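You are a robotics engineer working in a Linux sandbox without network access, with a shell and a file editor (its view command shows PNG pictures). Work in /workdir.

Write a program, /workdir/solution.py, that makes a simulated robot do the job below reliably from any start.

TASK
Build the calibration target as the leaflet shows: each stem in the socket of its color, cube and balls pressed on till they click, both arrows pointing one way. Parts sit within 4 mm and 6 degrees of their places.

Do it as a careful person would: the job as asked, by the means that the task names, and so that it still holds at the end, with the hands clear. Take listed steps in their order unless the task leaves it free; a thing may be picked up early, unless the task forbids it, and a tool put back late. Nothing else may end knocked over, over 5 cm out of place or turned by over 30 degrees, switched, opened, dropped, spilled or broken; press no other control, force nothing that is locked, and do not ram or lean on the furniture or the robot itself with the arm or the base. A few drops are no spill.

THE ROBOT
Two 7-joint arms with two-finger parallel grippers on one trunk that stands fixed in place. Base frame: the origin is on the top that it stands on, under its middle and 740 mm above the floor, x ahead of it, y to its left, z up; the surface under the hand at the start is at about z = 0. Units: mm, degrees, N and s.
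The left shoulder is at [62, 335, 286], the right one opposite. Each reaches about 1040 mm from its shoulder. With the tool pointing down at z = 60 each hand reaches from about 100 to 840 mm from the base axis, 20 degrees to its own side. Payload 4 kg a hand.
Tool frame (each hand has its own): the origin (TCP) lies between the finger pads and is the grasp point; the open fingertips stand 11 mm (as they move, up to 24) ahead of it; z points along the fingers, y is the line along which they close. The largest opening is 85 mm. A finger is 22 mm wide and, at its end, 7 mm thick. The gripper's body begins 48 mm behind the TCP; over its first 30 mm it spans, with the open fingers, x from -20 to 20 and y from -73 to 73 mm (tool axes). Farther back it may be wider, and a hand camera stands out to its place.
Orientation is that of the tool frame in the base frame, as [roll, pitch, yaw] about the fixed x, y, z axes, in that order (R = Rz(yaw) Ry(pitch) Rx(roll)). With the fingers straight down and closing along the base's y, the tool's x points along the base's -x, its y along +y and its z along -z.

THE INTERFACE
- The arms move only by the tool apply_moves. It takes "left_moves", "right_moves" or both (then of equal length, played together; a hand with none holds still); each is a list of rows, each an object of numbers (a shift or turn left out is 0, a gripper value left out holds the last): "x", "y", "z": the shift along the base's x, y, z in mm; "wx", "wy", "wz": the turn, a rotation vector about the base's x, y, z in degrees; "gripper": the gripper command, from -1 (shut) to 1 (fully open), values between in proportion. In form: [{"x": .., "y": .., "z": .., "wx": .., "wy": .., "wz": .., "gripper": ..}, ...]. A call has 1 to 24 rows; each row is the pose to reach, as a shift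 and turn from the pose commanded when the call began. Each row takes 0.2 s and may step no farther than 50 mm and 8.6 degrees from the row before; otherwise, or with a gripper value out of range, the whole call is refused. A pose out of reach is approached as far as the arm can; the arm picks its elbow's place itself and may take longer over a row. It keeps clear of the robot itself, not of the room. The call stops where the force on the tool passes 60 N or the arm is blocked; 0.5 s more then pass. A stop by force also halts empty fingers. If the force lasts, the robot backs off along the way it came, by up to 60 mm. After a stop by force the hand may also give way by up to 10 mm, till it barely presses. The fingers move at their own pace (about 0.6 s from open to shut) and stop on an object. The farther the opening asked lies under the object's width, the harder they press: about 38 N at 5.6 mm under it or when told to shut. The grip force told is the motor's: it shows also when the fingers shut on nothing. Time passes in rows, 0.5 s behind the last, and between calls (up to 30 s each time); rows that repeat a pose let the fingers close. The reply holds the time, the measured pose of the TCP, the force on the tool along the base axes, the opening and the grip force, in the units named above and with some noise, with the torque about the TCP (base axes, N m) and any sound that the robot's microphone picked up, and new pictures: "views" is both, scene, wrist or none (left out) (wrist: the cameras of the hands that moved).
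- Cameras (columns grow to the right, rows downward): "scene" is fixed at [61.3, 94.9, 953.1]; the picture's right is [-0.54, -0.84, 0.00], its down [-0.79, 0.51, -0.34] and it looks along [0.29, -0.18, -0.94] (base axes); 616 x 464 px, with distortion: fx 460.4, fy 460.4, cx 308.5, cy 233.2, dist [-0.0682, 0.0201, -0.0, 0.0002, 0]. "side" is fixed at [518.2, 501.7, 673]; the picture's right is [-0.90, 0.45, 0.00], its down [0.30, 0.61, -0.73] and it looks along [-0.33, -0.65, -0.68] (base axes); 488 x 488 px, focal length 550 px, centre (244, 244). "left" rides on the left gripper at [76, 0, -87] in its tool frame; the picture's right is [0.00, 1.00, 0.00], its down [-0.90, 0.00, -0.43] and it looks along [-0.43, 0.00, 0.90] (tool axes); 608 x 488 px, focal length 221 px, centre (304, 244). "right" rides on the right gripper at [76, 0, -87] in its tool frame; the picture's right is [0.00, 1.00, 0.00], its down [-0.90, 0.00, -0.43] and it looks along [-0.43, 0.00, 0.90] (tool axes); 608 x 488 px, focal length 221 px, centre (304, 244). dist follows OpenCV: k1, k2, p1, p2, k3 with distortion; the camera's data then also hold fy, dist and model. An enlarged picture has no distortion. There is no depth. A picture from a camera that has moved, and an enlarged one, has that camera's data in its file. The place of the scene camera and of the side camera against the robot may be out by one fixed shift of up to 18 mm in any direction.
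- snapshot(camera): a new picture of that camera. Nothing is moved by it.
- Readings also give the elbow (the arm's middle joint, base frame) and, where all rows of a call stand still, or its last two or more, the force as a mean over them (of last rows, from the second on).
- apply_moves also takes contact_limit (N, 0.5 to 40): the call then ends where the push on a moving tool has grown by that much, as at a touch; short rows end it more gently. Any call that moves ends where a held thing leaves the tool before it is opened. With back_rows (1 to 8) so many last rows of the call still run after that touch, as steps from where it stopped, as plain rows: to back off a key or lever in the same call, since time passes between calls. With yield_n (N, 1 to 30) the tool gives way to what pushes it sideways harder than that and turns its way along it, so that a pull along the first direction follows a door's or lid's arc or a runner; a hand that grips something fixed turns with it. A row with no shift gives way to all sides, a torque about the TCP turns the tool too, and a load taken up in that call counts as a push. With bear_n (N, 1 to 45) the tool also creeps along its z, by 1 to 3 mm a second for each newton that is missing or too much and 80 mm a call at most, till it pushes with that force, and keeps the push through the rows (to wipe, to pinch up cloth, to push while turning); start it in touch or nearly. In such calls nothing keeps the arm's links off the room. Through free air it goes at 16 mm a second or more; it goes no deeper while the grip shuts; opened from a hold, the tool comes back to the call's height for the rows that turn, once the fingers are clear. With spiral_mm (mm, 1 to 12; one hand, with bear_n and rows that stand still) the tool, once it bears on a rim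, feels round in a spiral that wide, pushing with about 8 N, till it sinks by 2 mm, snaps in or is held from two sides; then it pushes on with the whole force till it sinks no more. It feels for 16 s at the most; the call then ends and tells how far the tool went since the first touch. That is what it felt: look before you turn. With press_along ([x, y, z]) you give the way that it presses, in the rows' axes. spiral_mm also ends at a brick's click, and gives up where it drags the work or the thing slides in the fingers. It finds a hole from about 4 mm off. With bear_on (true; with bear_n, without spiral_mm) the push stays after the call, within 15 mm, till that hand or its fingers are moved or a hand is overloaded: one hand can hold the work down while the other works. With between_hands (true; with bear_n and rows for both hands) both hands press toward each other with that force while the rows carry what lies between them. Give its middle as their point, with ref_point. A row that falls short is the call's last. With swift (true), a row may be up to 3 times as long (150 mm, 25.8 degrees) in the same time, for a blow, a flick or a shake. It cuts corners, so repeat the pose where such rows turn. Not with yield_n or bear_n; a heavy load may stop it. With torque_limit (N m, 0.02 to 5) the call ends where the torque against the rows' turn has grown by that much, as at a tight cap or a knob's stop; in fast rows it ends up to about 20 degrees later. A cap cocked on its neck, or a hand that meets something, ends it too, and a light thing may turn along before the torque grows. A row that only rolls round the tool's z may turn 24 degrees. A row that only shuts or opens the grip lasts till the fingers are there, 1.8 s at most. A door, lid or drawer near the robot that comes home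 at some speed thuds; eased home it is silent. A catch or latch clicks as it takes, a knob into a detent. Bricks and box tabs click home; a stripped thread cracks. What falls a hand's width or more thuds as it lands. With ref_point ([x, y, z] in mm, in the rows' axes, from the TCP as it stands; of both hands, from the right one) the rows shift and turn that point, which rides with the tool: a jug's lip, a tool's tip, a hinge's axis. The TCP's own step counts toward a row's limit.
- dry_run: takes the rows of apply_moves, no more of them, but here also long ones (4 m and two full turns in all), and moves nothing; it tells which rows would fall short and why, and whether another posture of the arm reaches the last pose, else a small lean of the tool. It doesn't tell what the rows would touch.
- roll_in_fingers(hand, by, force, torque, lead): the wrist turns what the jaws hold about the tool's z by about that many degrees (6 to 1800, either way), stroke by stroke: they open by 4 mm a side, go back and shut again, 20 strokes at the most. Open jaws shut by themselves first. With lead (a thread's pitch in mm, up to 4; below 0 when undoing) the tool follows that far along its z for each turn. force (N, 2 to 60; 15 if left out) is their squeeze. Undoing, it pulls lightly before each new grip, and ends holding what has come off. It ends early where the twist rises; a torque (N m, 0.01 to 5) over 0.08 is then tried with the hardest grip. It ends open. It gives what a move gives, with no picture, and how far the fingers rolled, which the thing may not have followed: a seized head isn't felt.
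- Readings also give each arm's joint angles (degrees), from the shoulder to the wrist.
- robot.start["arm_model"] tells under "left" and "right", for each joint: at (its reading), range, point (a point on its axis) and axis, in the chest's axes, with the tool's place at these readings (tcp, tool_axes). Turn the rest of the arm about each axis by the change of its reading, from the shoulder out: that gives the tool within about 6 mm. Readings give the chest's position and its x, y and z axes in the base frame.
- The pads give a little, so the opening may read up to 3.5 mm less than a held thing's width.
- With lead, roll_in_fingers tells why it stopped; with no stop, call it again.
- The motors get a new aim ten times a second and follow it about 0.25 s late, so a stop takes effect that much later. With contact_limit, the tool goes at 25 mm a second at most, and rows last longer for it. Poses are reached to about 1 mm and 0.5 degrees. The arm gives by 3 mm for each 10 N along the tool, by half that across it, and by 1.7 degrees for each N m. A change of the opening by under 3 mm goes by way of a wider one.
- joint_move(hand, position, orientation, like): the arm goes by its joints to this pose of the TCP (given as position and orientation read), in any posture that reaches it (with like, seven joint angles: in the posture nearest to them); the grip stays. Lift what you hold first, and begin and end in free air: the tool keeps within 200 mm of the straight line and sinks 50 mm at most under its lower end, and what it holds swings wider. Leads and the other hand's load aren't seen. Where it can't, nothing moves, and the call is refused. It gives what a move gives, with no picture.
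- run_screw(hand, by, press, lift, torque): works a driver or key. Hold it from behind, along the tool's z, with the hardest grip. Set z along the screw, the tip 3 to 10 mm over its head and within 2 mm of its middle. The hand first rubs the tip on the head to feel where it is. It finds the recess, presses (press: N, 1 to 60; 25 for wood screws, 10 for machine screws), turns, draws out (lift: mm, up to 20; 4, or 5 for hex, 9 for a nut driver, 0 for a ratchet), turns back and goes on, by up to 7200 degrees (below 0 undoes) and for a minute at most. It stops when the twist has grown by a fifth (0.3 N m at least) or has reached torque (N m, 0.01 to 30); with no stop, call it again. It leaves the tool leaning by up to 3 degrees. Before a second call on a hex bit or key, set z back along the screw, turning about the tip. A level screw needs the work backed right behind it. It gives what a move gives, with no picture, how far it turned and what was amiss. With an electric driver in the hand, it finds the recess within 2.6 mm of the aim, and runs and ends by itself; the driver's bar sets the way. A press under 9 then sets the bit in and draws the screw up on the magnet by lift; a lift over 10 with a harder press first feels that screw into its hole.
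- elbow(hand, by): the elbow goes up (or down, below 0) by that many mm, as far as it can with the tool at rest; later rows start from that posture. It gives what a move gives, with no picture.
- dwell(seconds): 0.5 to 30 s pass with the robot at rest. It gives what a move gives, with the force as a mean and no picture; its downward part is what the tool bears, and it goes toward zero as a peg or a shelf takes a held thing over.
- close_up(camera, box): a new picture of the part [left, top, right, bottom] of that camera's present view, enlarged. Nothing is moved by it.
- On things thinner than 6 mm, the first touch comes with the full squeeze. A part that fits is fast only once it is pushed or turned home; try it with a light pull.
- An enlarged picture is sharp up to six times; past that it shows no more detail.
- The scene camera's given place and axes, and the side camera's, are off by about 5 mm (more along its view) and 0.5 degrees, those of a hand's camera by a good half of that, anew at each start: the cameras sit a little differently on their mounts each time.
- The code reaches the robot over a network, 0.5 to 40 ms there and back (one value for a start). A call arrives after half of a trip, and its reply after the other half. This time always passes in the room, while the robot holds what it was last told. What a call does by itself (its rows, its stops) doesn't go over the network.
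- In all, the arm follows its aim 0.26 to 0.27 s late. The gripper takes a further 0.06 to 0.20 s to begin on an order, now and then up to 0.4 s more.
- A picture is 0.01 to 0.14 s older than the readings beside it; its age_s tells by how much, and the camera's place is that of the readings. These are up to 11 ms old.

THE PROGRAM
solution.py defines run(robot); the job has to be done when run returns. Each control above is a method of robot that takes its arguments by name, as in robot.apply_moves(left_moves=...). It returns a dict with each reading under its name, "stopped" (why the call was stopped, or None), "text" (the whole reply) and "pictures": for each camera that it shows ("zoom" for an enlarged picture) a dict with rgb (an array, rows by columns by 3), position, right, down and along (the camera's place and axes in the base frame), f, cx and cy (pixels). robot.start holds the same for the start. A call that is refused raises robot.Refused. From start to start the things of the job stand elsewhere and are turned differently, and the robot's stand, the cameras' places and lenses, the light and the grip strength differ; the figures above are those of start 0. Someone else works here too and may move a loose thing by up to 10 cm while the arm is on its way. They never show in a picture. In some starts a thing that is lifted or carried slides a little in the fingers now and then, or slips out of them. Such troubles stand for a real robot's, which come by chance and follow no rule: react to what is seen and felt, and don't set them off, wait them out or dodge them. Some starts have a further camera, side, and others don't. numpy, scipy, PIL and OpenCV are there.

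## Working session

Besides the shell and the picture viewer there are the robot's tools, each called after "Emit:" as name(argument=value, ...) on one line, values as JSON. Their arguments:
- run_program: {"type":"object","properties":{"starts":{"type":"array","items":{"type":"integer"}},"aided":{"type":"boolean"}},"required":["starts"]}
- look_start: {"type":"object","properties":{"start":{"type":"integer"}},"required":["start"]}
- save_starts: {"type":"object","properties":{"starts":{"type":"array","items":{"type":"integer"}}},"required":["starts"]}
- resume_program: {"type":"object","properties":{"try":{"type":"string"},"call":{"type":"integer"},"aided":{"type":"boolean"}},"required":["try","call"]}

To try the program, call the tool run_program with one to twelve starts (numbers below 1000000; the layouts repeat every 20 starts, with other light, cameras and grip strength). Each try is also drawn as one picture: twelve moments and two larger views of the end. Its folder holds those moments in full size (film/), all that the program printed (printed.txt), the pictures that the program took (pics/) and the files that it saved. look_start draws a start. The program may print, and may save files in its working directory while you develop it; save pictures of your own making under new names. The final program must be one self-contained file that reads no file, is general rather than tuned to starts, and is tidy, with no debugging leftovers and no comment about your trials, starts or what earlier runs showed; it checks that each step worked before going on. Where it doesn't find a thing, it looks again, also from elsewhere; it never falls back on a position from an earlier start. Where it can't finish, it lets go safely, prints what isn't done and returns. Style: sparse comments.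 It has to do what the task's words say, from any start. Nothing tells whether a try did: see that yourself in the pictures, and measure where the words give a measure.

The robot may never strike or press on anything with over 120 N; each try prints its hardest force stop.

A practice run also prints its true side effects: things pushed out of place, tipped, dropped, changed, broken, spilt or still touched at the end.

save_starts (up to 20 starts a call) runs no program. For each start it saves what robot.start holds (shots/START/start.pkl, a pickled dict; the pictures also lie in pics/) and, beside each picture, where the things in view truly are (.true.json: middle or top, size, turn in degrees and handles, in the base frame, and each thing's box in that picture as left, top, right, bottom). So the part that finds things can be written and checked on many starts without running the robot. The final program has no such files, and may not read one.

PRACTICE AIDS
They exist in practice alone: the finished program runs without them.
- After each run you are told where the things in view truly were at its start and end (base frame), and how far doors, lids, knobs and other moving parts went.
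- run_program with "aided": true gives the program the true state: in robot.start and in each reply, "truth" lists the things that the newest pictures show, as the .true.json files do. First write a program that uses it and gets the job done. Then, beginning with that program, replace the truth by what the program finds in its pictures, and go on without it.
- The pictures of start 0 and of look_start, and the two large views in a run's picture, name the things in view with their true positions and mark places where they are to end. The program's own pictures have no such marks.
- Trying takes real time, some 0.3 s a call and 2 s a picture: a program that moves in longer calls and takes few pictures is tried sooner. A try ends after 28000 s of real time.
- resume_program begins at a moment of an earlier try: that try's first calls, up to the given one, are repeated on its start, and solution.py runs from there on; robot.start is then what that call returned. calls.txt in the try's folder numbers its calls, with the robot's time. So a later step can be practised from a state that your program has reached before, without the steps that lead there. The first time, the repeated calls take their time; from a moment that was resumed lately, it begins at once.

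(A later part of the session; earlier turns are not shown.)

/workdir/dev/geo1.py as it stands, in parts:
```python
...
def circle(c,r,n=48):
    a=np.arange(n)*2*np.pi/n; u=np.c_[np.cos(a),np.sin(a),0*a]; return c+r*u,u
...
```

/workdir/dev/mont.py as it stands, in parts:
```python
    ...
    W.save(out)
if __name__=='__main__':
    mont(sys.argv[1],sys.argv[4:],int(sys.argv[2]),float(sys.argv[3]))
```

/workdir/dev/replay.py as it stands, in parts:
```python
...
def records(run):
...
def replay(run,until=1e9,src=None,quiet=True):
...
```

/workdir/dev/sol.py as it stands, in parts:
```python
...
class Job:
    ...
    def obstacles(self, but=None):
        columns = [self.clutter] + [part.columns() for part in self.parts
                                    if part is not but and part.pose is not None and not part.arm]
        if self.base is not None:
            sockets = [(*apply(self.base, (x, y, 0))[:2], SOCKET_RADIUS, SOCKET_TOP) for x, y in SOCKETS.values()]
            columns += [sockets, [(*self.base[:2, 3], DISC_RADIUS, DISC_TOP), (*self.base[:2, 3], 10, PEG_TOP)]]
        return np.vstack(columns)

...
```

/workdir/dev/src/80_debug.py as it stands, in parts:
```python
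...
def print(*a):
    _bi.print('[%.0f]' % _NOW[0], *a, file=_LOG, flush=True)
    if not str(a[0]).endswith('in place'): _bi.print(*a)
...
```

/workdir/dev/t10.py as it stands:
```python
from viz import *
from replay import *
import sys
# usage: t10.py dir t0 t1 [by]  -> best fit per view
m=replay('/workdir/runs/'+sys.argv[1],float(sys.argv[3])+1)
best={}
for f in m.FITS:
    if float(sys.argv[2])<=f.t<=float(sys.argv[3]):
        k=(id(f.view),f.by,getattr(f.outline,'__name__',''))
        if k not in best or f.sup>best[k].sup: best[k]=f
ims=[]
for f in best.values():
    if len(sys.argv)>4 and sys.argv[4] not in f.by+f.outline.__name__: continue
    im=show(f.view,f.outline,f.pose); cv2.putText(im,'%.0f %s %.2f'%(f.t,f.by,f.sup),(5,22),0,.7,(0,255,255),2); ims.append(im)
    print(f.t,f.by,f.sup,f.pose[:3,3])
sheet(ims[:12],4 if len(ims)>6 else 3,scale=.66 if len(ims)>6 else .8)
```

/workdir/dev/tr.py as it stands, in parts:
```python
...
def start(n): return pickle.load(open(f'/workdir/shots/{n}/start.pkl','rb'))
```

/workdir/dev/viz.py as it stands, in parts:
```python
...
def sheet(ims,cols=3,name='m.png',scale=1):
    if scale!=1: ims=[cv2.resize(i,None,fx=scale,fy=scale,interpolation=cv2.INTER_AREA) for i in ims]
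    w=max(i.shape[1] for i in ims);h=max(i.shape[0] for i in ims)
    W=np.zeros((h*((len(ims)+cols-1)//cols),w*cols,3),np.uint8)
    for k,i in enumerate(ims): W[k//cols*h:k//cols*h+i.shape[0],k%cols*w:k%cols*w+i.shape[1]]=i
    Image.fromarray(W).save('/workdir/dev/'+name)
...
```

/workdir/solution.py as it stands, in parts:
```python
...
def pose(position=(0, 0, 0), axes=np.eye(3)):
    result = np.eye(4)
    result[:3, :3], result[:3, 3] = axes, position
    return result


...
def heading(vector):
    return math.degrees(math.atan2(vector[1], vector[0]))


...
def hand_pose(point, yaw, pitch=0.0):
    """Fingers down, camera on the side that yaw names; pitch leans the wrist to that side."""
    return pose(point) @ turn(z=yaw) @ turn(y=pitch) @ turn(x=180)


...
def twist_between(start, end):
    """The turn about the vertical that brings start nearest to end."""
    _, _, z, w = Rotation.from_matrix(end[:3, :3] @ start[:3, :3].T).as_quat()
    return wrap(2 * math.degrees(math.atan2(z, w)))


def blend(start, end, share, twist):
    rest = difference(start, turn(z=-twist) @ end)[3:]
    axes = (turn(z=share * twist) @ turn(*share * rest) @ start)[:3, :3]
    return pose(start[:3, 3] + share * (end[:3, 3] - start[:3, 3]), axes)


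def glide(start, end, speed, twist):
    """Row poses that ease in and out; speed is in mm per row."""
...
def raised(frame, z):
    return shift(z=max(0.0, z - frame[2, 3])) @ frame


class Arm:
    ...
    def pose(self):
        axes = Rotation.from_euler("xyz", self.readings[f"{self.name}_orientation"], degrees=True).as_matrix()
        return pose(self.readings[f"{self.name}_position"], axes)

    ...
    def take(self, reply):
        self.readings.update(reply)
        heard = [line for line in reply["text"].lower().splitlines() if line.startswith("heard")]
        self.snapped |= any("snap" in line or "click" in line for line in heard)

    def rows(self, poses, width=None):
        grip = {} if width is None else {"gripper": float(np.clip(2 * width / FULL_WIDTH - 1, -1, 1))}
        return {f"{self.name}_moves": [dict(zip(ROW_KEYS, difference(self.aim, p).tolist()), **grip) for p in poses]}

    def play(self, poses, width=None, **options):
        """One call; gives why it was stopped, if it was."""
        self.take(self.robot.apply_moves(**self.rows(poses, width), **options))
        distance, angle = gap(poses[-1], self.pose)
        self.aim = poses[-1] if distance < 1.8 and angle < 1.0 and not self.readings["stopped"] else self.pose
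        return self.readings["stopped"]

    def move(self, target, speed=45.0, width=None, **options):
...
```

```bash
cd /workdir; sed -n '/^  \[30[0-9]\]/,/^\[353\]/p' runs/013_start7/log.txt | cut -c1-230; echo; tail -22 runs/013_start4/log.txt | head -8 | cut -c1-200; python3 - <<'E'
import sys; sys.path.insert(0,'/workdir/dev')
from replay import *
for st,t0,t1 in ((4,50,64),(8,272,301)):
  d,recs=records(f'/workdir/runs/013_start{st}')
  t=0; last=''
  for i,(n,k,r) in enumerate(recs):
    if isinstance(r,dict): t=r.get('time',t)
    if t0<t<t1:
        if n=='dry_run':
            s='dry '+str(len(list(k.values())[0]))+' '+(r if isinstance(r,str) else r['text'][:330])
            if s[:60]!=last[:60]: print(i,s)
            last=s
        elif 'left_position' in r: a='left' if 'left_moves' in k or k.get('hand')=='left' else 'right'; print(i,t,n,a,r[a+'_position'],r[a+'_joint angles'],r[a+'_elbow'])
E
```

```text
  [303] left (326.0 -51.2 139.8 y-91.4 l0.1) F [-1.2 -0.6  0.7] w 24.2 ['heard: snap', 'TOUCH']
  [303] press True [ 0.4 -0.3  0.1 -0.2  0.  -0.1]
  [307] seated True 0.9 [0.2 0.2 0.8 0.1 0.2 0. ]
[307] ball on the green stem: in place
  [307] plan ball on the blue stem left (387.5 -135.0 27.5 y-90.0 l0.0) height 186 
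  [311] inspect (385.2 -134.5 0.0 y-0.0 l0.0) sup [0.87, 0.6, 0.95, 0.95, 0.41, 0.35] TRUE (array([-0.2, -0.5,  0.5]), 0)
  [311] plan ball on the blue stem left (385.2 -134.5 27.5 y-90.0 l0.0) height 93 
  [320] fetched [ 0.5 -0.2  0.  -0.  -0.  -0. ] sup [0.41, 0.35, 0.86] w 17.1 TRUE (array([0.4, 4.7, 3.5]), 0)
  [323] base (358.5 10.2 -0.0 y103.2 l0.0) True sup [0.62]
  [324] held moved [-0.   0.  12.3] [ 0.  -1.5  0. ] sup [0.25, 0.43, 0.4, 0.31, 0.4] TRUE (array([-5.1,  0. , 22.9]), 0)
  [324] align (417.9 -25.0 171.6 y-92.0 l1.5) change [ 0.1  0.9 12.3 -1.5  0.1  0. ] sup [0.64]
  [326] left (416.9 -25.5 190.1 y-92.2 l1.1) F [ 0.1 -0.6 -0.1] w 17.1 ['TOUCH']
[326] ball on the blue stem: the left arm was stopped: stopped in row 4 (left hand): the force on the tool changed by as much as was asked; the commanded pose now lies on the row's line, as far along as the tool got
  [330] left (419.0 11.0 308.6 y-91.9 l1.1) F [2.8 1.8 1.2] w 0.1 ['heard: thud, thud', 'stopped in row 3 (left hand): the held thing left the tool; the commanded pose is now the measured one']
  [336] swing left (420.5 380.0 380.3 y-90.0 l0.2) [-11.   7.  -3.  86.   0.  88.  98.]
  [346] survey base (358.5 10.2 -0.0 y103.2 l0.0) bal(457.5 -27.5 0 y0 l0)
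  [346] plan ball on the blue stem right (457.5 -27.5 27.5 y150.0 l0.0) height 293 
[353] ball on the blue stem: not found where it was expected

  [5] swing left (419.6 379.9 379.8 y-89.8 l0.2) [-10.   7.  -2.  86.   0.  87.  98.]
  [9] swing right (419.7 -380.3 379.9 y90.0 l0.2) [-10.   7.  -2.  86.   0.  88.  98.]
  [18] survey base (227.5 -62.5 0.0 y-172.0 l0.0) cub(197.5 -280 0 y7.5 l0) blu(227.5 152.5 6 y0 l0) gre(182.5 242.5 6 y0 l0) yel(252.5 110 6 y0 l0) red(210 200 6 y0 l0) bal(330 -282.5 0 y0 l0) bal(27
  [26] base (223.5 -65.9 0.0 y-171.6 l0.0) False sup [0.78]
  [33] calib right [-0.9 -0.5  3.   0.1  0.3  0.2] (223.5 -65.2 0.0 y-171.8 l0.0) 0.95
  [43] base (222.9 -64.1 -0.0 y-172.0 l0.0) True sup [0.99]
  [50] calib left [ 0.6  0.9 -0.3 -0.1 -0.1 -0.1] (223.4 -65.2 -0.0 y-171.9 l0.0) 0.94
  [50] plan cube left (197.5 -280.0 32.0 y7.5 l0.0) height 97 
43 55.3 apply_moves left [198.0, -280.0, 97.7] [81.2, 53.7, 9.5, 60.5, -8.5, 66.6, -79.3] [118.1, -6.1, 529.5]
46 dry 5 left hand would fall short: row 4, 5 (row 4: the arm would meet the other arm; short by 2.0 mm and 40.0 degrees; no clear posture reaches the last pose from here; it does with the tool turned by [-15.0, -3.0, 0.0] degrees about the base axes)
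47 dry 6 left hand would fall short: row 6 (row 6: the arm would meet the other arm; short by 213.0 mm and 0.0 degrees; no clear posture reaches the last pose from here; it does with the tool turned by [-15.0, -3.0, 0.0] degrees about the base axes)
48 dry 3 every row is in reach
49 dry 5 every row is in reach
50 57.2 apply_moves left [194.6, -275.2, 65.2] [81.7, 55.2, 9.7, 63.9, -9.3, 61.8, -81.3] [115.7, -12.1, 525.0]
51 59.5 apply_moves left [195.3, -275.0, 31.7] [81.5, 57.8, 9.4, 65.0, -9.6, 58.1, -80.9] [120.7, -21.4, 511.8]
52 60.5 apply_moves left [194.1, -276.0, 31.8] [81.6, 57.9, 9.4, 64.8, -9.6, 58.2, -81.1] [120.7, -21.4, 511.8]
53 61.8 apply_moves left [194.1, -276.0, 31.8] [81.6, 57.9, 9.4, 64.8, -9.6, 58.2, -81.0] [120.7, -21.4, 511.8]
55 63.4 apply_moves left [193.7, -276.2, 57.6] [81.7, 55.8, 9.6, 64.0, -9.3, 61.0, -81.3] [116.5, -15.6, 522.5]
56 dry 5 left hand would fall short: row 4, 5 (row 4: the arm would meet the robot's body; short by 9.0 mm and 35.0 degrees; another posture of the arm reaches the last pose)
57 dry 6 left hand would fall short: row 5, 6 (row 5: the arm would meet the robot's body; short by 9.0 mm and 34.0 degrees; another posture of the arm reaches the last pose)
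241 273.1 apply_moves right [133.5, 107.4, 119.9] [48.8, 41.2, -49.6, 101.7, 37.5, 54.9, -56.6] [247.3, -128.2, 604.2]
242 274.0 apply_moves right [133.4, 107.5, 122.0] [48.7, 41.0, -49.8, 101.6, 37.4, 55.1, -56.4] [244.6, -130.8, 605.4]
243 275.3 apply_moves right [133.3, 107.5, 121.9] [48.7, 41.0, -49.7, 101.6, 37.4, 55.1, -56.4] [244.6, -130.8, 605.4]
244 277.1 apply_moves right [133.6, 107.6, 181.8] [46.5, 36.1, -53.3, 96.9, 31.8, 63.1, -51.8] [232.8, -159.7, 629.2]
246 dry 3 every row is in reach
247 278.9 apply_moves right [133.3, 107.2, 303.5] [44.3, 29.1, -58.2, 82.9, 24.5, 81.3, -45.2] [208.3, -199.8, 655.3]
248 282.8 apply_moves right [420.4, -380.2, 379.5] [-61.3, 37.7, -101.4, 84.3, 37.6, 101.5, 55.6] [168.5, -558.2, 621.9]
251 287.0 apply_moves left [171.9, -247.8, 303.3] [66.0, 44.9, -36.6, 46.5, 25.2, 94.6, -1.5] [185.7, 64.8, 587.2]
252 288.7 apply_moves left [172.3, -247.5, 146.4] [62.6, 50.6, -35.7, 66.8, 28.7, 71.2, -7.1] [211.8, 45.3, 556.8]
257 290.7 apply_moves left [171.6, -247.6, 58.1] [62.9, 56.8, -33.9, 71.9, 32.6, 60.9, -10.3] [225.9, 23.1, 519.4]
258 293.0 apply_moves left [171.7, -247.3, 27.8] [63.3, 59.1, -32.7, 73.0, 33.6, 57.5, -11.1] [228.5, 11.6, 504.3]
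259 294.3 apply_moves left [171.7, -247.2, 27.7] [63.3, 59.2, -32.6, 73.0, 33.6, 57.4, -11.1] [228.5, 11.6, 504.3]
261 295.9 apply_moves left [171.5, -247.5, 52.4] [63.1, 57.1, -33.4, 72.2, 32.5, 60.1, -10.3] [224.9, 16.7, 516.6]
262 dry 3 left hand would fall short: row 1 (row 1: the arm would meet the other arm; short by 77.0 mm and 0.0 degrees; another posture of the arm reaches the last pose)
263 dry 4 left hand would fall short: row 1 (row 1: the arm would meet the other arm; short by 126.0 mm and 0.0 degrees; another posture of the arm reaches the last pose)
264 dry 3 left hand would fall short: row 1 (row 1: the arm would meet the other arm; short by 75.0 mm and 0.0 degrees; another posture of the arm reaches the last pose)
265 dry 4 left hand would fall short: row 1 (row 1: the arm would meet the other arm; short by 126.0 mm and 0.0 degrees; another posture of the arm reaches the last pose)
266 dry 3 left hand would fall short: row 1 (row 1: the arm would meet the other arm; short by 77.0 mm and 0.0 degrees; another posture of the arm reaches the last pose)
267 dry 5 left hand would fall short: row 1 (row 1: the arm would meet the other arm; short by 126.0 mm and 0.0 degrees; another posture of the arm reaches the last pose)
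268 dry 3 left hand would fall short: row 1 (row 1: the arm would meet the other arm; short by 75.0 mm and 0.0 degrees; another posture of the arm reaches the last pose)
269 dry 4 left hand would fall short: row 1 (row 1: the arm would meet the other arm; short by 126.0 mm and 0.0 degrees; another posture of the arm reaches the last pose)
270 dry 3 left hand would fall short: row 1 (row 1: the arm would meet the other arm; short by 28.0 mm and 0.0 degrees; another posture of the arm reaches the last pose)
271 dry 5 left hand would fall short: row 1 (row 1: the arm would meet the other arm; short by 126.0 mm and 0.0 degrees; another posture of the arm reaches the last pose)
272 dry 3 left hand would fall short: row 1 (row 1: the arm would meet the other arm; short by 28.0 mm and 0.0 degrees; another posture of the arm reaches the last pose)
273 dry 4 left hand would fall short: row 1 (row 1: the arm would meet the other arm; short by 126.0 mm and 0.0 degrees; another posture of the arm reaches the last pose)
274 dry 3 left hand would fall short: row 1, 2, 3 (row 1: the arm would meet the other arm; short by 28.0 mm and 0.0 degrees; another posture of the arm reaches the last pose)
275 dry 5 left hand would fall short: row 1 (row 1: the arm would meet the other arm; short by 126.0 mm and 0.0 degrees; another posture of the arm reaches the last pose)
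276 dry 3 left hand would fall short: row 1 (row 1: the arm would meet the other arm; short by 28.0 mm and 0.0 degrees; another posture of the arm reaches the last pose)
277 dry 4 left hand would fall short: row 1 (row 1: the arm would meet the other arm; short by 126.0 mm and 0.0 degrees; another posture of the arm reaches the last pose)
284 dry 4 left hand would fall short: row 1, 2, 3, 4 (row 1: the arm would meet the other arm; short by 63.0 mm and 0.0 degrees; another posture of the arm reaches the last pose)
285 dry 5 left hand would fall short: row 1 (row 1: the arm would meet the other arm; short by 126.0 mm and 0.0 degrees; another posture of the arm reaches the last pose)
286 dry 4 left hand would fall short: row 1 (row 1: the arm would meet the other arm; short by 28.0 mm and 0.0 degrees; another posture of the arm reaches the last pose)
288 dry 3 left hand would fall short: row 1, 2, 3 (row 1: the arm would meet the other arm; short by 63.0 mm and 0.0 degrees; another posture of the arm reaches the last pose)
289 dry 5 left hand would fall short: row 1 (row 1: the arm would meet the other arm; short by 126.0 mm and 0.0 degrees; another posture of the arm reaches the last pose)
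290 dry 4 left hand would fall short: row 1, 2, 3, 4 (row 1: the arm would meet the other arm; short by 63.0 mm and 0.0 degrees; another posture of the arm reaches the last pose)
291 dry 6 left hand would fall short: row 1 (row 1: the arm would meet the other arm; short by 126.0 mm and 0.0 degrees; another posture of the arm reaches the last pose)
292 dry 4 left hand would fall short: row 1 (row 1: the arm would meet the other arm; short by 28.0 mm and 0.0 degrees; another posture of the arm reaches the last pose)
293 dry 5 left hand would fall short: row 1 (row 1: the arm would meet the other arm; short by 126.0 mm and 0.0 degrees; another posture of the arm reaches the last pose)
294 dry 4 left hand would fall short: row 1, 2, 3, 4 (row 1: the arm would meet the other arm; short by 63.0 mm and 0.0 degrees; another posture of the arm reaches the last pose)
295 dry 6 left hand would fall short: row 1 (row 1: the arm would meet the other arm; short by 126.0 mm and 0.0 degrees; another posture of the arm reaches the last pose)
296 dry 4 left hand would fall short: row 1, 2, 3, 4 (row 1: the arm would meet the other arm; short by 63.0 mm and 0.0 degrees; another posture of the arm reaches the last pose)
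297 dry 6 left hand would fall short: row 1 (row 1: the arm would meet the other arm; short by 126.0 mm and 0.0 degrees; another posture of the arm reaches the last pose)
298 dry 5 left hand would fall short: row 1 (row 1: the arm would meet the other arm; short by 28.0 mm and 0.0 degrees; another posture of the arm reaches the last pose)
300 dry 4 left hand would fall short: row 1, 2, 3, 4 (row 1: the arm would meet the other arm; short by 63.0 mm and 0.0 degrees; another posture of the arm reaches the last pose)
301 dry 6 left hand would fall short: row 1 (row 1: the arm would meet the other arm; short by 126.0 mm and 0.0 degrees; another posture of the arm reaches the last pose)
302 dry 5 left hand would fall short: row 1 (row 1: the arm would meet the other arm; short by 28.0 mm and 0.0 degrees; another posture of the arm reaches the last pose)
304 297.9 apply_moves left [171.5, -247.4, 52.1] [63.1, 57.2, -33.4, 72.2, 32.5, 60.1, -10.3] [223.4, 20.5, 517.9]
305 299.7 apply_moves left [171.0, -248.1, 137.3] [62.8, 51.1, -35.4, 67.5, 28.9, 70.0, -7.4] [215.5, 42.0, 552.0]
306 dry 3 left hand would fall short: row 1, 2 (row 1: the arm would meet the other arm; short by 82.0 mm and 0.0 degrees; another posture of the arm reaches the last pose)
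307 dry 4 left hand would fall short: row 1 (row 1: the arm would meet the other arm; short by 133.0 mm and 0.0 degrees; another posture of the arm reaches the last pose)
308 dry 3 left hand would fall short: row 1 (row 1: the arm would meet the other arm; short by 82.0 mm and 0.0 degrees; another posture of the arm reaches the last pose)
309 dry 4 left hand would fall short: row 1 (row 1: the arm would meet the other arm; short by 133.0 mm and 0.0 degrees; another posture of the arm reaches the last pose)
310 dry 3 left hand would fall short: row 1, 2 (row 1: the arm would meet the other arm; short by 82.0 mm and 0.0 degrees; another posture of the arm reaches the last pose)
311 dry 5 left hand would fall short: row 1 (row 1: the arm would meet the other arm; short by 133.0 mm and 0.0 degrees; another posture of the arm reaches the last pose)
312 dry 3 left hand would fall short: row 1 (row 1: the arm would meet the other arm; short by 82.0 mm and 0.0 degrees; another posture of the arm reaches the last pose)
313 dry 4 left hand would fall short: row 1 (row 1: the arm would meet the other arm; short by 133.0 mm and 0.0 degrees; another posture of the arm reaches the last pose)
314 dry 3 left hand would fall short: row 1, 2, 3 (row 1: the arm would meet the other arm; short by 33.0 mm and 0.0 degrees; another posture of the arm reaches the last pose)
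315 dry 5 left hand would fall short: row 1 (row 1: the arm would meet the other arm; short by 133.0 mm and 0.0 degrees; another posture of the arm reaches the last pose)
316 dry 3 left hand would fall short: row 1 (row 1: the arm would meet the other arm; short by 33.0 mm and 0.0 degrees; another posture of the arm reaches the last pose)
317 dry 4 left hand would fall short: row 1 (row 1: the arm would meet the other arm; short by 133.0 mm and 0.0 degrees; another posture of the arm reaches the last pose)
318 dry 3 left hand would fall short: row 1, 2, 3 (row 1: the arm would meet the other arm; short by 33.0 mm and 0.0 degrees; another posture of the arm reaches the last pose)
319 dry 5 left hand would fall short: row 1 (row 1: the arm would meet the other arm; short by 133.0 mm and 0.0 degrees; another posture of the arm reaches the last pose)
320 dry 3 left hand would fall short: row 1 (row 1: the arm would meet the other arm; short by 33.0 mm and 0.0 degrees; another posture of the arm reaches the last pose)
321 dry 4 left hand would fall short: row 1 (row 1: the arm would meet the other arm; short by 133.0 mm and 0.0 degrees; another posture of the arm reaches the last pose)
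328 dry 4 left hand would fall short: row 1, 2, 3, 4 (row 1: the arm would meet the other arm; short by 68.0 mm and 0.0 degrees; another posture of the arm reaches the last pose)
329 dry 5 left hand would fall short: row 1 (row 1: the arm would meet the other arm; short by 133.0 mm and 0.0 degrees; another posture of the arm reaches the last pose)
330 dry 4 left hand would fall short: row 1 (row 1: the arm would meet the other arm; short by 33.0 mm and 0.0 degrees; another posture of the arm reaches the last pose)
332 dry 3 left hand would fall short: row 1, 2, 3 (row 1: the arm would meet the other arm; short by 68.0 mm and 0.0 degrees; another posture of the arm reaches the last pose)
333 dry 5 left hand would fall short: row 1 (row 1: the arm would meet the other arm; short by 133.0 mm and 0.0 degrees; another posture of the arm reaches the last pose)
334 dry 4 left hand would fall short: row 1, 2, 3, 4 (row 1: the arm would meet the other arm; short by 68.0 mm and 0.0 degrees; another posture of the arm reaches the last pose)
335 dry 6 left hand would fall short: row 1 (row 1: the arm would meet the other arm; short by 133.0 mm and 0.0 degrees; another posture of the arm reaches the last pose)
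336 dry 4 left hand would fall short: row 1 (row 1: the arm would meet the other arm; short by 33.0 mm and 0.0 degrees; another posture of the arm reaches the last pose)
337 dry 5 left hand would fall short: row 1 (row 1: the arm would meet the other arm; short by 133.0 mm and 0.0 degrees; another posture of the arm reaches the last pose)
338 dry 4 left hand would fall short: row 1, 2, 3, 4 (row 1: the arm would meet the other arm; short by 68.0 mm and 0.0 degrees; another posture of the arm reaches the last pose)
339 dry 6 left hand would fall short: row 1 (row 1: the arm would meet the other arm; short by 133.0 mm and 0.0 degrees; another posture of the arm reaches the last pose)
340 dry 4 left hand would fall short: row 1, 2, 3, 4 (row 1: the arm would meet the other arm; short by 68.0 mm and 0.0 degrees; another posture of the arm reaches the last pose)
341 dry 6 left hand would fall short: row 1 (row 1: the arm would meet the other arm; short by 133.0 mm and 0.0 degrees; another posture of the arm reaches the last pose)
342 dry 5 left hand would fall short: row 1 (row 1: the arm would meet the other arm; short by 33.0 mm and 0.0 degrees; another posture of the arm reaches the last pose)
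344 dry 4 left hand would fall short: row 1, 2, 3, 4 (row 1: the arm would meet the other arm; short by 68.0 mm and 0.0 degrees; another posture of the arm reaches the last pose)
345 dry 6 left hand would fall short: row 1 (row 1: the arm would meet the other arm; short by 133.0 mm and 0.0 degrees; another posture of the arm reaches the last pose)
346 dry 5 left hand would fall short: row 1 (row 1: the arm would meet the other arm; short by 33.0 mm and 0.0 degrees; another posture of the arm reaches the last pose)
```

```bash
cd /workdir/dev; python3 t10.py 013_start7 310 356
```

```text
310.9 search 0.8695652173913043 [ 384.9 -134.5   -0. ]
310.9 search 0.9456521739130435 [ 385.2 -134.5    0. ]
318.5 fetch 0.8557692307692307 [ 385.6 -134.7    0. ]
323.4 check_base 0.6179245283018868 [358.5  10.2  -0. ]
324.1 measure_held 0.42574257425742573 [417.9 -23.7 152.1]
324.1 align 0.6423357664233577 [418.1 -25.   16. ]
352.9 search 0.6557377049180327 [452.2 -26.2  -0. ]
352.9 search 0.5409836065573771 [453.5 -25.1  -0. ]
352.9 search 0.5245901639344263 [455.5 -23.7  -0. ]
```

View /workdir/dev/m.png

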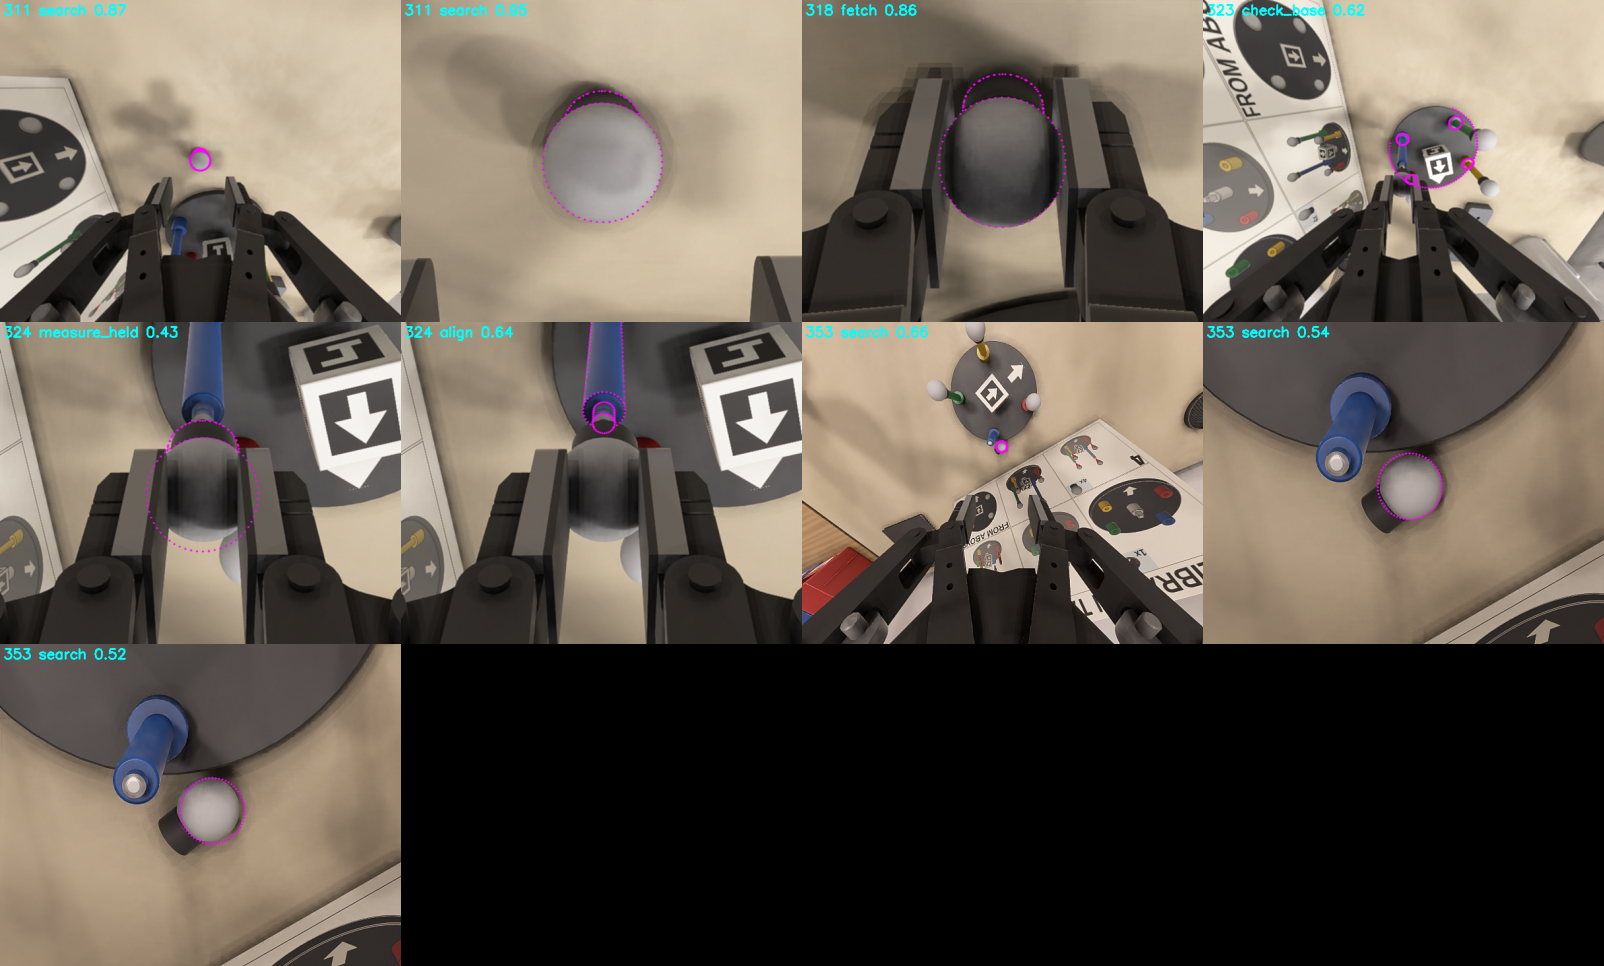

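```bash
cd /workdir/dev
cat > t6.py <<'E'
from viz import *
from replay import *
import sys
def topmap(cols):
    im=np.zeros((450,640,3),np.uint8)
    for x,y,r,t in sorted(cols.tolist(),key=lambda c:c[3]):
        c=cv2.applyColorMap(np.uint8([[min(255,t*.94)]]),cv2.COLORMAP_TURBO)[0,0][::-1].tolist()
        cv2.circle(im,(int(320-y/2),int(350-x/2)),int(r/2),c,-1)
    for x,y,r in ((0,0,10),(62,335,50),(62,-335,50)): cv2.circle(im,(int(320-y/2),int(350-x/2)),r//2,(255,255,255),1)
    return im
if __name__=='__main__':
    ims=[]
    for a in sys.argv[1:]:
        m=replay('/workdir/runs/'+a,24)
        ims+=[m.VIEWS[2].rgb,m.VIEWS[1].rgb,topmap(m.job.obstacles())]
    sheet(ims,3,scale=.85)
E
python3 t6.py 013_start4 013_start8
```

```text
(no output)
```

View /workdir/dev/m.png

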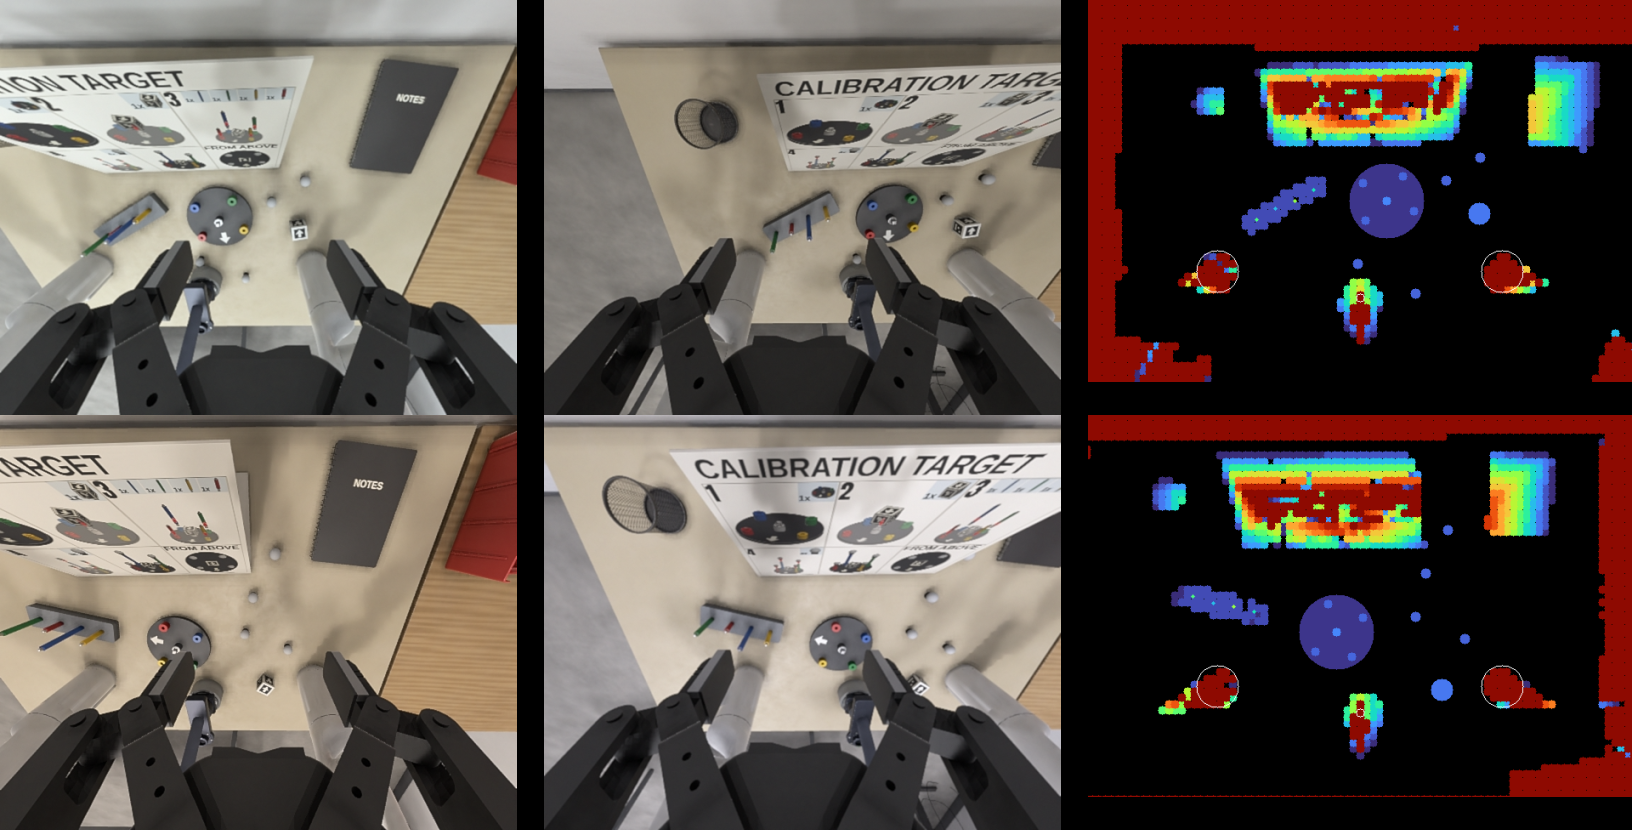

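```bash
cd /workdir/dev; cat > e7.py <<'E'

def run(robot):
    np.set_printoptions(precision=0, suppress=True, linewidth=200)
    rd = dict(robot.start)
    robot.start.setdefault("arm_model", {n: {"point": [0, (62, 335 * s, 0)]} for n, s in (("left", 1), ("right", -1))})
    arm = Arm(robot, "left", rd, lambda t: t)
    def st(tag): print(tag, arm.pose[:3, 3], round(heading(arm.pose[:3, 0])), np.array(rd["left_joint angles"]), np.array(rd["left_elbow"]), [l[:160] for l in rd["text"].split("\n") if "reach" in l or "stopped" in l or "elbow w" in l])
    st("start")
    a = raised(arm.aim, 160); arm.move(a); st("up")
    b = hand_pose((223, -65, 160), -175)
    for k in range(1, 7):
        arm.play(glide(arm.aim, blend(a, b, k / 6, -184), 45, twist_between(arm.aim, blend(a, b, k / 6, -184)))); st(k)
    arm.take(robot.elbow(hand="left", by=300)); arm.aim = arm.pose; st("elbow up")
    arm.play(glide(arm.aim, b, 45, twist_between(arm.aim, b))); st("again")
    arm.take(robot.elbow(hand="left", by=-40)); arm.aim = arm.pose; st("elbow down")
    for yaw in (-120, -60, 0, 60, 0, -60, -120):
        t = hand_pose((300, -65, 200), yaw)
        arm.play(glide(arm.aim, t, 45, twist_between(arm.aim, t))); st(yaw)
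    arm.play([arm.aim] * 20); st("still")
E
cat src/[0-5]*.py e7.py > ../solution.py
```

```text
(no output)
```

Emit:
resume_program(try="013_start4", call=55, aided=true)

```text
start 4: the program ran to its end; ended at 102 s after 18 calls; force stops 0; side effects: target cube is still touched; picture: runs/014_start4/film.png
truly, at the start (base frame, mm): target base middle [223.0, -65.0, 23.0], turned -82.0 degrees; green stem middle [181.0, 240.0, 58.0], turned -60.0 degrees; red stem middle [206.0, 197.0, 38.0], turned -60.0 degrees; blue stem middle [231.0, 154.0, 68.0], turned -60.0 degrees; yellow stem middle [256.0, 110.0, 48.0], turned -60.0 degrees; marker ball middle [14.0, -127.0, 16.0], turned -32.0 degrees; marker ball middle [82.0, 7.0, 16.0], turned 57.0 degrees; marker ball middle [328.0, -281.0, 16.0], turned -91.0 degrees; marker ball middle [273.0, -202.0, 16.0], turned 44.0 degrees; code cube middle [194.0, -276.0, 20.0], turned 100.0 degrees; leaflet middle [450.0, -6.0, 133.0], turned -89.0 degrees; pen pot middle [455.0, 350.0, 49.0], turned -90.0 degrees; stem holder middle [219.0, 175.0, 11.0], turned -60.0 degrees; notebook middle [455.0, -470.0, 7.0], turned -96.0 degrees
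truly, at the end (base frame, mm): target base middle [223.0, -65.0, 23.0], turned -82.0 degrees; green stem middle [181.0, 240.0, 58.0], turned -60.0 degrees; red stem middle [206.0, 197.0, 38.0], turned -60.0 degrees; blue stem middle [231.0, 154.0, 68.0], turned -60.0 degrees; yellow stem middle [256.0, 110.0, 48.0], turned -60.0 degrees; marker ball middle [14.0, -127.0, 16.0], turned -32.0 degrees; marker ball middle [82.0, 7.0, 16.0], turned 57.0 degrees; marker ball middle [328.0, -281.0, 16.0], turned -91.0 degrees; marker ball middle [273.0, -202.0, 16.0], turned 44.0 degrees; code cube middle [301.0, -65.0, 189.0], turned -30.0 degrees; leaflet middle [450.0, -6.0, 133.0], turned -89.0 degrees; stem holder middle [219.0, 175.0, 11.0], turned -60.0 degrees; notebook middle [455.0, -470.0, 7.0], turned -96.0 degrees
start [ 194. -276.   58.] 10 [ 82.  56.  10.  64.  -9.  61. -81.] [116. -15. 520.] []
up [ 196. -277.  160.] 10 [ 82.  50.  10.  57.  -8.  74. -82.] [114.  15. 557.] []
1 [ 196. -239.  160.] -21 [ 78.  44.   4.  68.  -4.  68. -53.] [123.  41. 589.] []
2 [ 205. -206.  159.] -52 [ 73.  41.  -3.  75.   3.  64. -25.] [144.  73. 606.] []
3 [ 209. -171.  161.] -83 [ 67.  37. -12.  83.   8.  61.   3.] [163.  99. 622.] []
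4 [ 215. -136.  160.] -114 [ 59.  35. -20.  90.  14.  58.  30.] [188. 128. 634.] []
5 [ 219. -100.  160.] -144 [ 50.  32. -29.  96.  18.  56.  58.] [210. 165. 641.] []
6 [224. -66. 160.] -175 [ 41.  31. -38. 102.  23.  55.  86.] [225. 195. 648.] []
elbow up [224. -66. 160.] -175 [ 60.  26. -10. 103.   6.  51. 102.] [154. 173. 666.] ['left hand out of reach, approached as far as the arm can: row 1']
again [223. -64. 159.] -175 [ 60.  26. -10. 103.   5.  52. 103.] [156. 171. 665.] []
elbow down [223. -64. 160.] -175 [ 33.  37. -53. 102.  34.  60.  77.] [273. 204. 625.] []
-120 [301. -66. 200.] -120 [ 34.  32. -39.  92.  22.  64.  42.] [248. 214. 645.] []
-60 [300. -65. 200.] -60 [ 43.  29. -24.  92.  13.  62. -10.] [213. 200. 656.] []
0 [300. -66. 200.] 0 [ 53.  27.  -9.  92.   4.  61. -63.] [179. 182. 658.] []
60 [300. -65. 201.] 60 [  62.   26.    6.   93.   -3.   61. -116.] [155. 169. 662.] []
0 [300. -65. 200.] 0 [ 53.  27.  -9.  92.   4.  61. -63.] [181. 181. 662.] []
-60 [300. -65. 200.] -60 [ 42.  29. -25.  92.  14.  62. -11.] [214. 200. 655.] []
-120 [301. -64. 200.] -120 [ 33.  32. -40.  92.  22.  64.  41.] [249. 215. 644.] []
still [301. -64. 200.] -120 [ 33.  32. -40.  92.  22.  64.  41.] [249. 215. 644.] []
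```

```bash
cd /workdir/dev; python3 - <<'E'
import sys; sys.path.insert(0,'/workdir/dev')
from replay import *
d,recs=records(f'/workdir/runs/013_start4')
for r in recs[56][1]['left_moves']: print({k:round(v) for k,v in r.items()})
E
cat > e7.py <<'E'

def run(robot):
    rd = dict(robot.start)
    robot.start.setdefault("arm_model", {n: {"point": [0, (62, 335 * s, 0)]} for n, s in (("left", 1), ("right", -1))})
    arm = Arm(robot, "left", rd, lambda t: t)
    for h in (130, 200, 303):
      for n in (3, 6, 12):
        a = raised(arm.aim, h); b = hand_pose((223, -65, h), -172)
        print(h, n, robot.dry_run(**arm.rows([a] + [blend(a, b, (k + 1) / n, -182) for k in range(n)] + [hand_pose((223, -65, 66), -172)]))["text"][:130])
E
cat src/[0-5]*.py e7.py > ../solution.py
```

```text
{'x': 0, 'y': 0, 'z': 43, 'wx': 0, 'wy': 0, 'wz': 0}
{'x': 10, 'y': 70, 'z': 45, 'wx': 0, 'wy': 0, 'wz': -61}
{'x': 20, 'y': 140, 'z': 48, 'wx': 0, 'wy': 0, 'wz': -121}
{'x': 30, 'y': 210, 'z': 51, 'wx': 0, 'wy': 0, 'wz': 178}
{'x': 30, 'y': 210, 'z': 9, 'wx': 0, 'wy': 0, 'wz': 178}
```

Emit:
resume_program(try="013_start4", call=55, aided=true)

```text
start 4: the program ran to its end; ended at 64 s after 9 calls; force stops 0; side effects: target cube is still touched; picture: runs/015_start4/film.png
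truly, at the start (base frame, mm): target base middle [223.0, -65.0, 23.0], turned -82.0 degrees; green stem middle [181.0, 240.0, 58.0], turned -60.0 degrees; red stem middle [206.0, 197.0, 38.0], turned -60.0 degrees; blue stem middle [231.0, 154.0, 68.0], turned -60.0 degrees; yellow stem middle [256.0, 110.0, 48.0], turned -60.0 degrees; marker ball middle [14.0, -127.0, 16.0], turned -32.0 degrees; marker ball middle [82.0, 7.0, 16.0], turned 57.0 degrees; marker ball middle [328.0, -281.0, 16.0], turned -91.0 degrees; marker ball middle [273.0, -202.0, 16.0], turned 44.0 degrees; code cube middle [194.0, -276.0, 20.0], turned 100.0 degrees; leaflet middle [450.0, -6.0, 133.0], turned -89.0 degrees; pen pot middle [455.0, 350.0, 49.0], turned -90.0 degrees; stem holder middle [219.0, 175.0, 11.0], turned -60.0 degrees; notebook middle [455.0, -470.0, 7.0], turned -96.0 degrees
truly, at the end (base frame, mm): target base middle [223.0, -65.0, 23.0], turned -82.0 degrees; green stem middle [181.0, 240.0, 58.0], turned -60.0 degrees; red stem middle [206.0, 197.0, 38.0], turned -60.0 degrees; blue stem middle [231.0, 154.0, 68.0], turned -60.0 degrees; yellow stem middle [256.0, 110.0, 48.0], turned -60.0 degrees; marker ball middle [14.0, -127.0, 16.0], turned -32.0 degrees; marker ball middle [82.0, 7.0, 16.0], turned 57.0 degrees; marker ball middle [328.0, -281.0, 16.0], turned -91.0 degrees; marker ball middle [273.0, -202.0, 16.0], turned 44.0 degrees; code cube middle [193.0, -276.0, 46.0], turned 99.0 degrees; notebook middle [455.0, -470.0, 7.0], turned -96.0 degrees; leaflet middle [450.0, -6.0, 133.0], turned -89.0 degrees
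130 3 left hand would fall short: row 4, 5 (row 4: the arm would meet the robot's body; short by 9.0 mm and 36.0 degrees; another postur
130 6 left hand would fall short: row 7, 8 (row 7: the arm would meet the robot's body; short by 4.0 mm and 35.0 degrees; another postur
130 12 left hand would fall short: row 13, 14 (row 13: the arm would meet the robot's body; short by 2.0 mm and 34.0 degrees; another pos
200 3 left hand would fall short: row 4, 5 (row 4: the arm would meet the robot's body; short by 9.0 mm and 37.0 degrees; another postur
200 6 left hand would fall short: row 7, 8 (row 7: the arm would meet the robot's body; short by 4.0 mm and 36.0 degrees; another postur
200 12 left hand would fall short: row 13, 14 (row 13: the arm would meet the robot's body; short by 2.0 mm and 36.0 degrees; another pos
303 3 left hand would fall short: row 4, 5 (row 4: the arm would meet the robot's body; short by 9.0 mm and 38.0 degrees; another postur
303 6 left hand would fall short: row 7, 8 (row 7: the arm would meet the robot's body; short by 4.0 mm and 37.0 degrees; another postur
303 12 left hand would fall short: row 13, 14 (row 13: the arm would meet the robot's body; short by 2.0 mm and 36.0 degrees; another pos
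```

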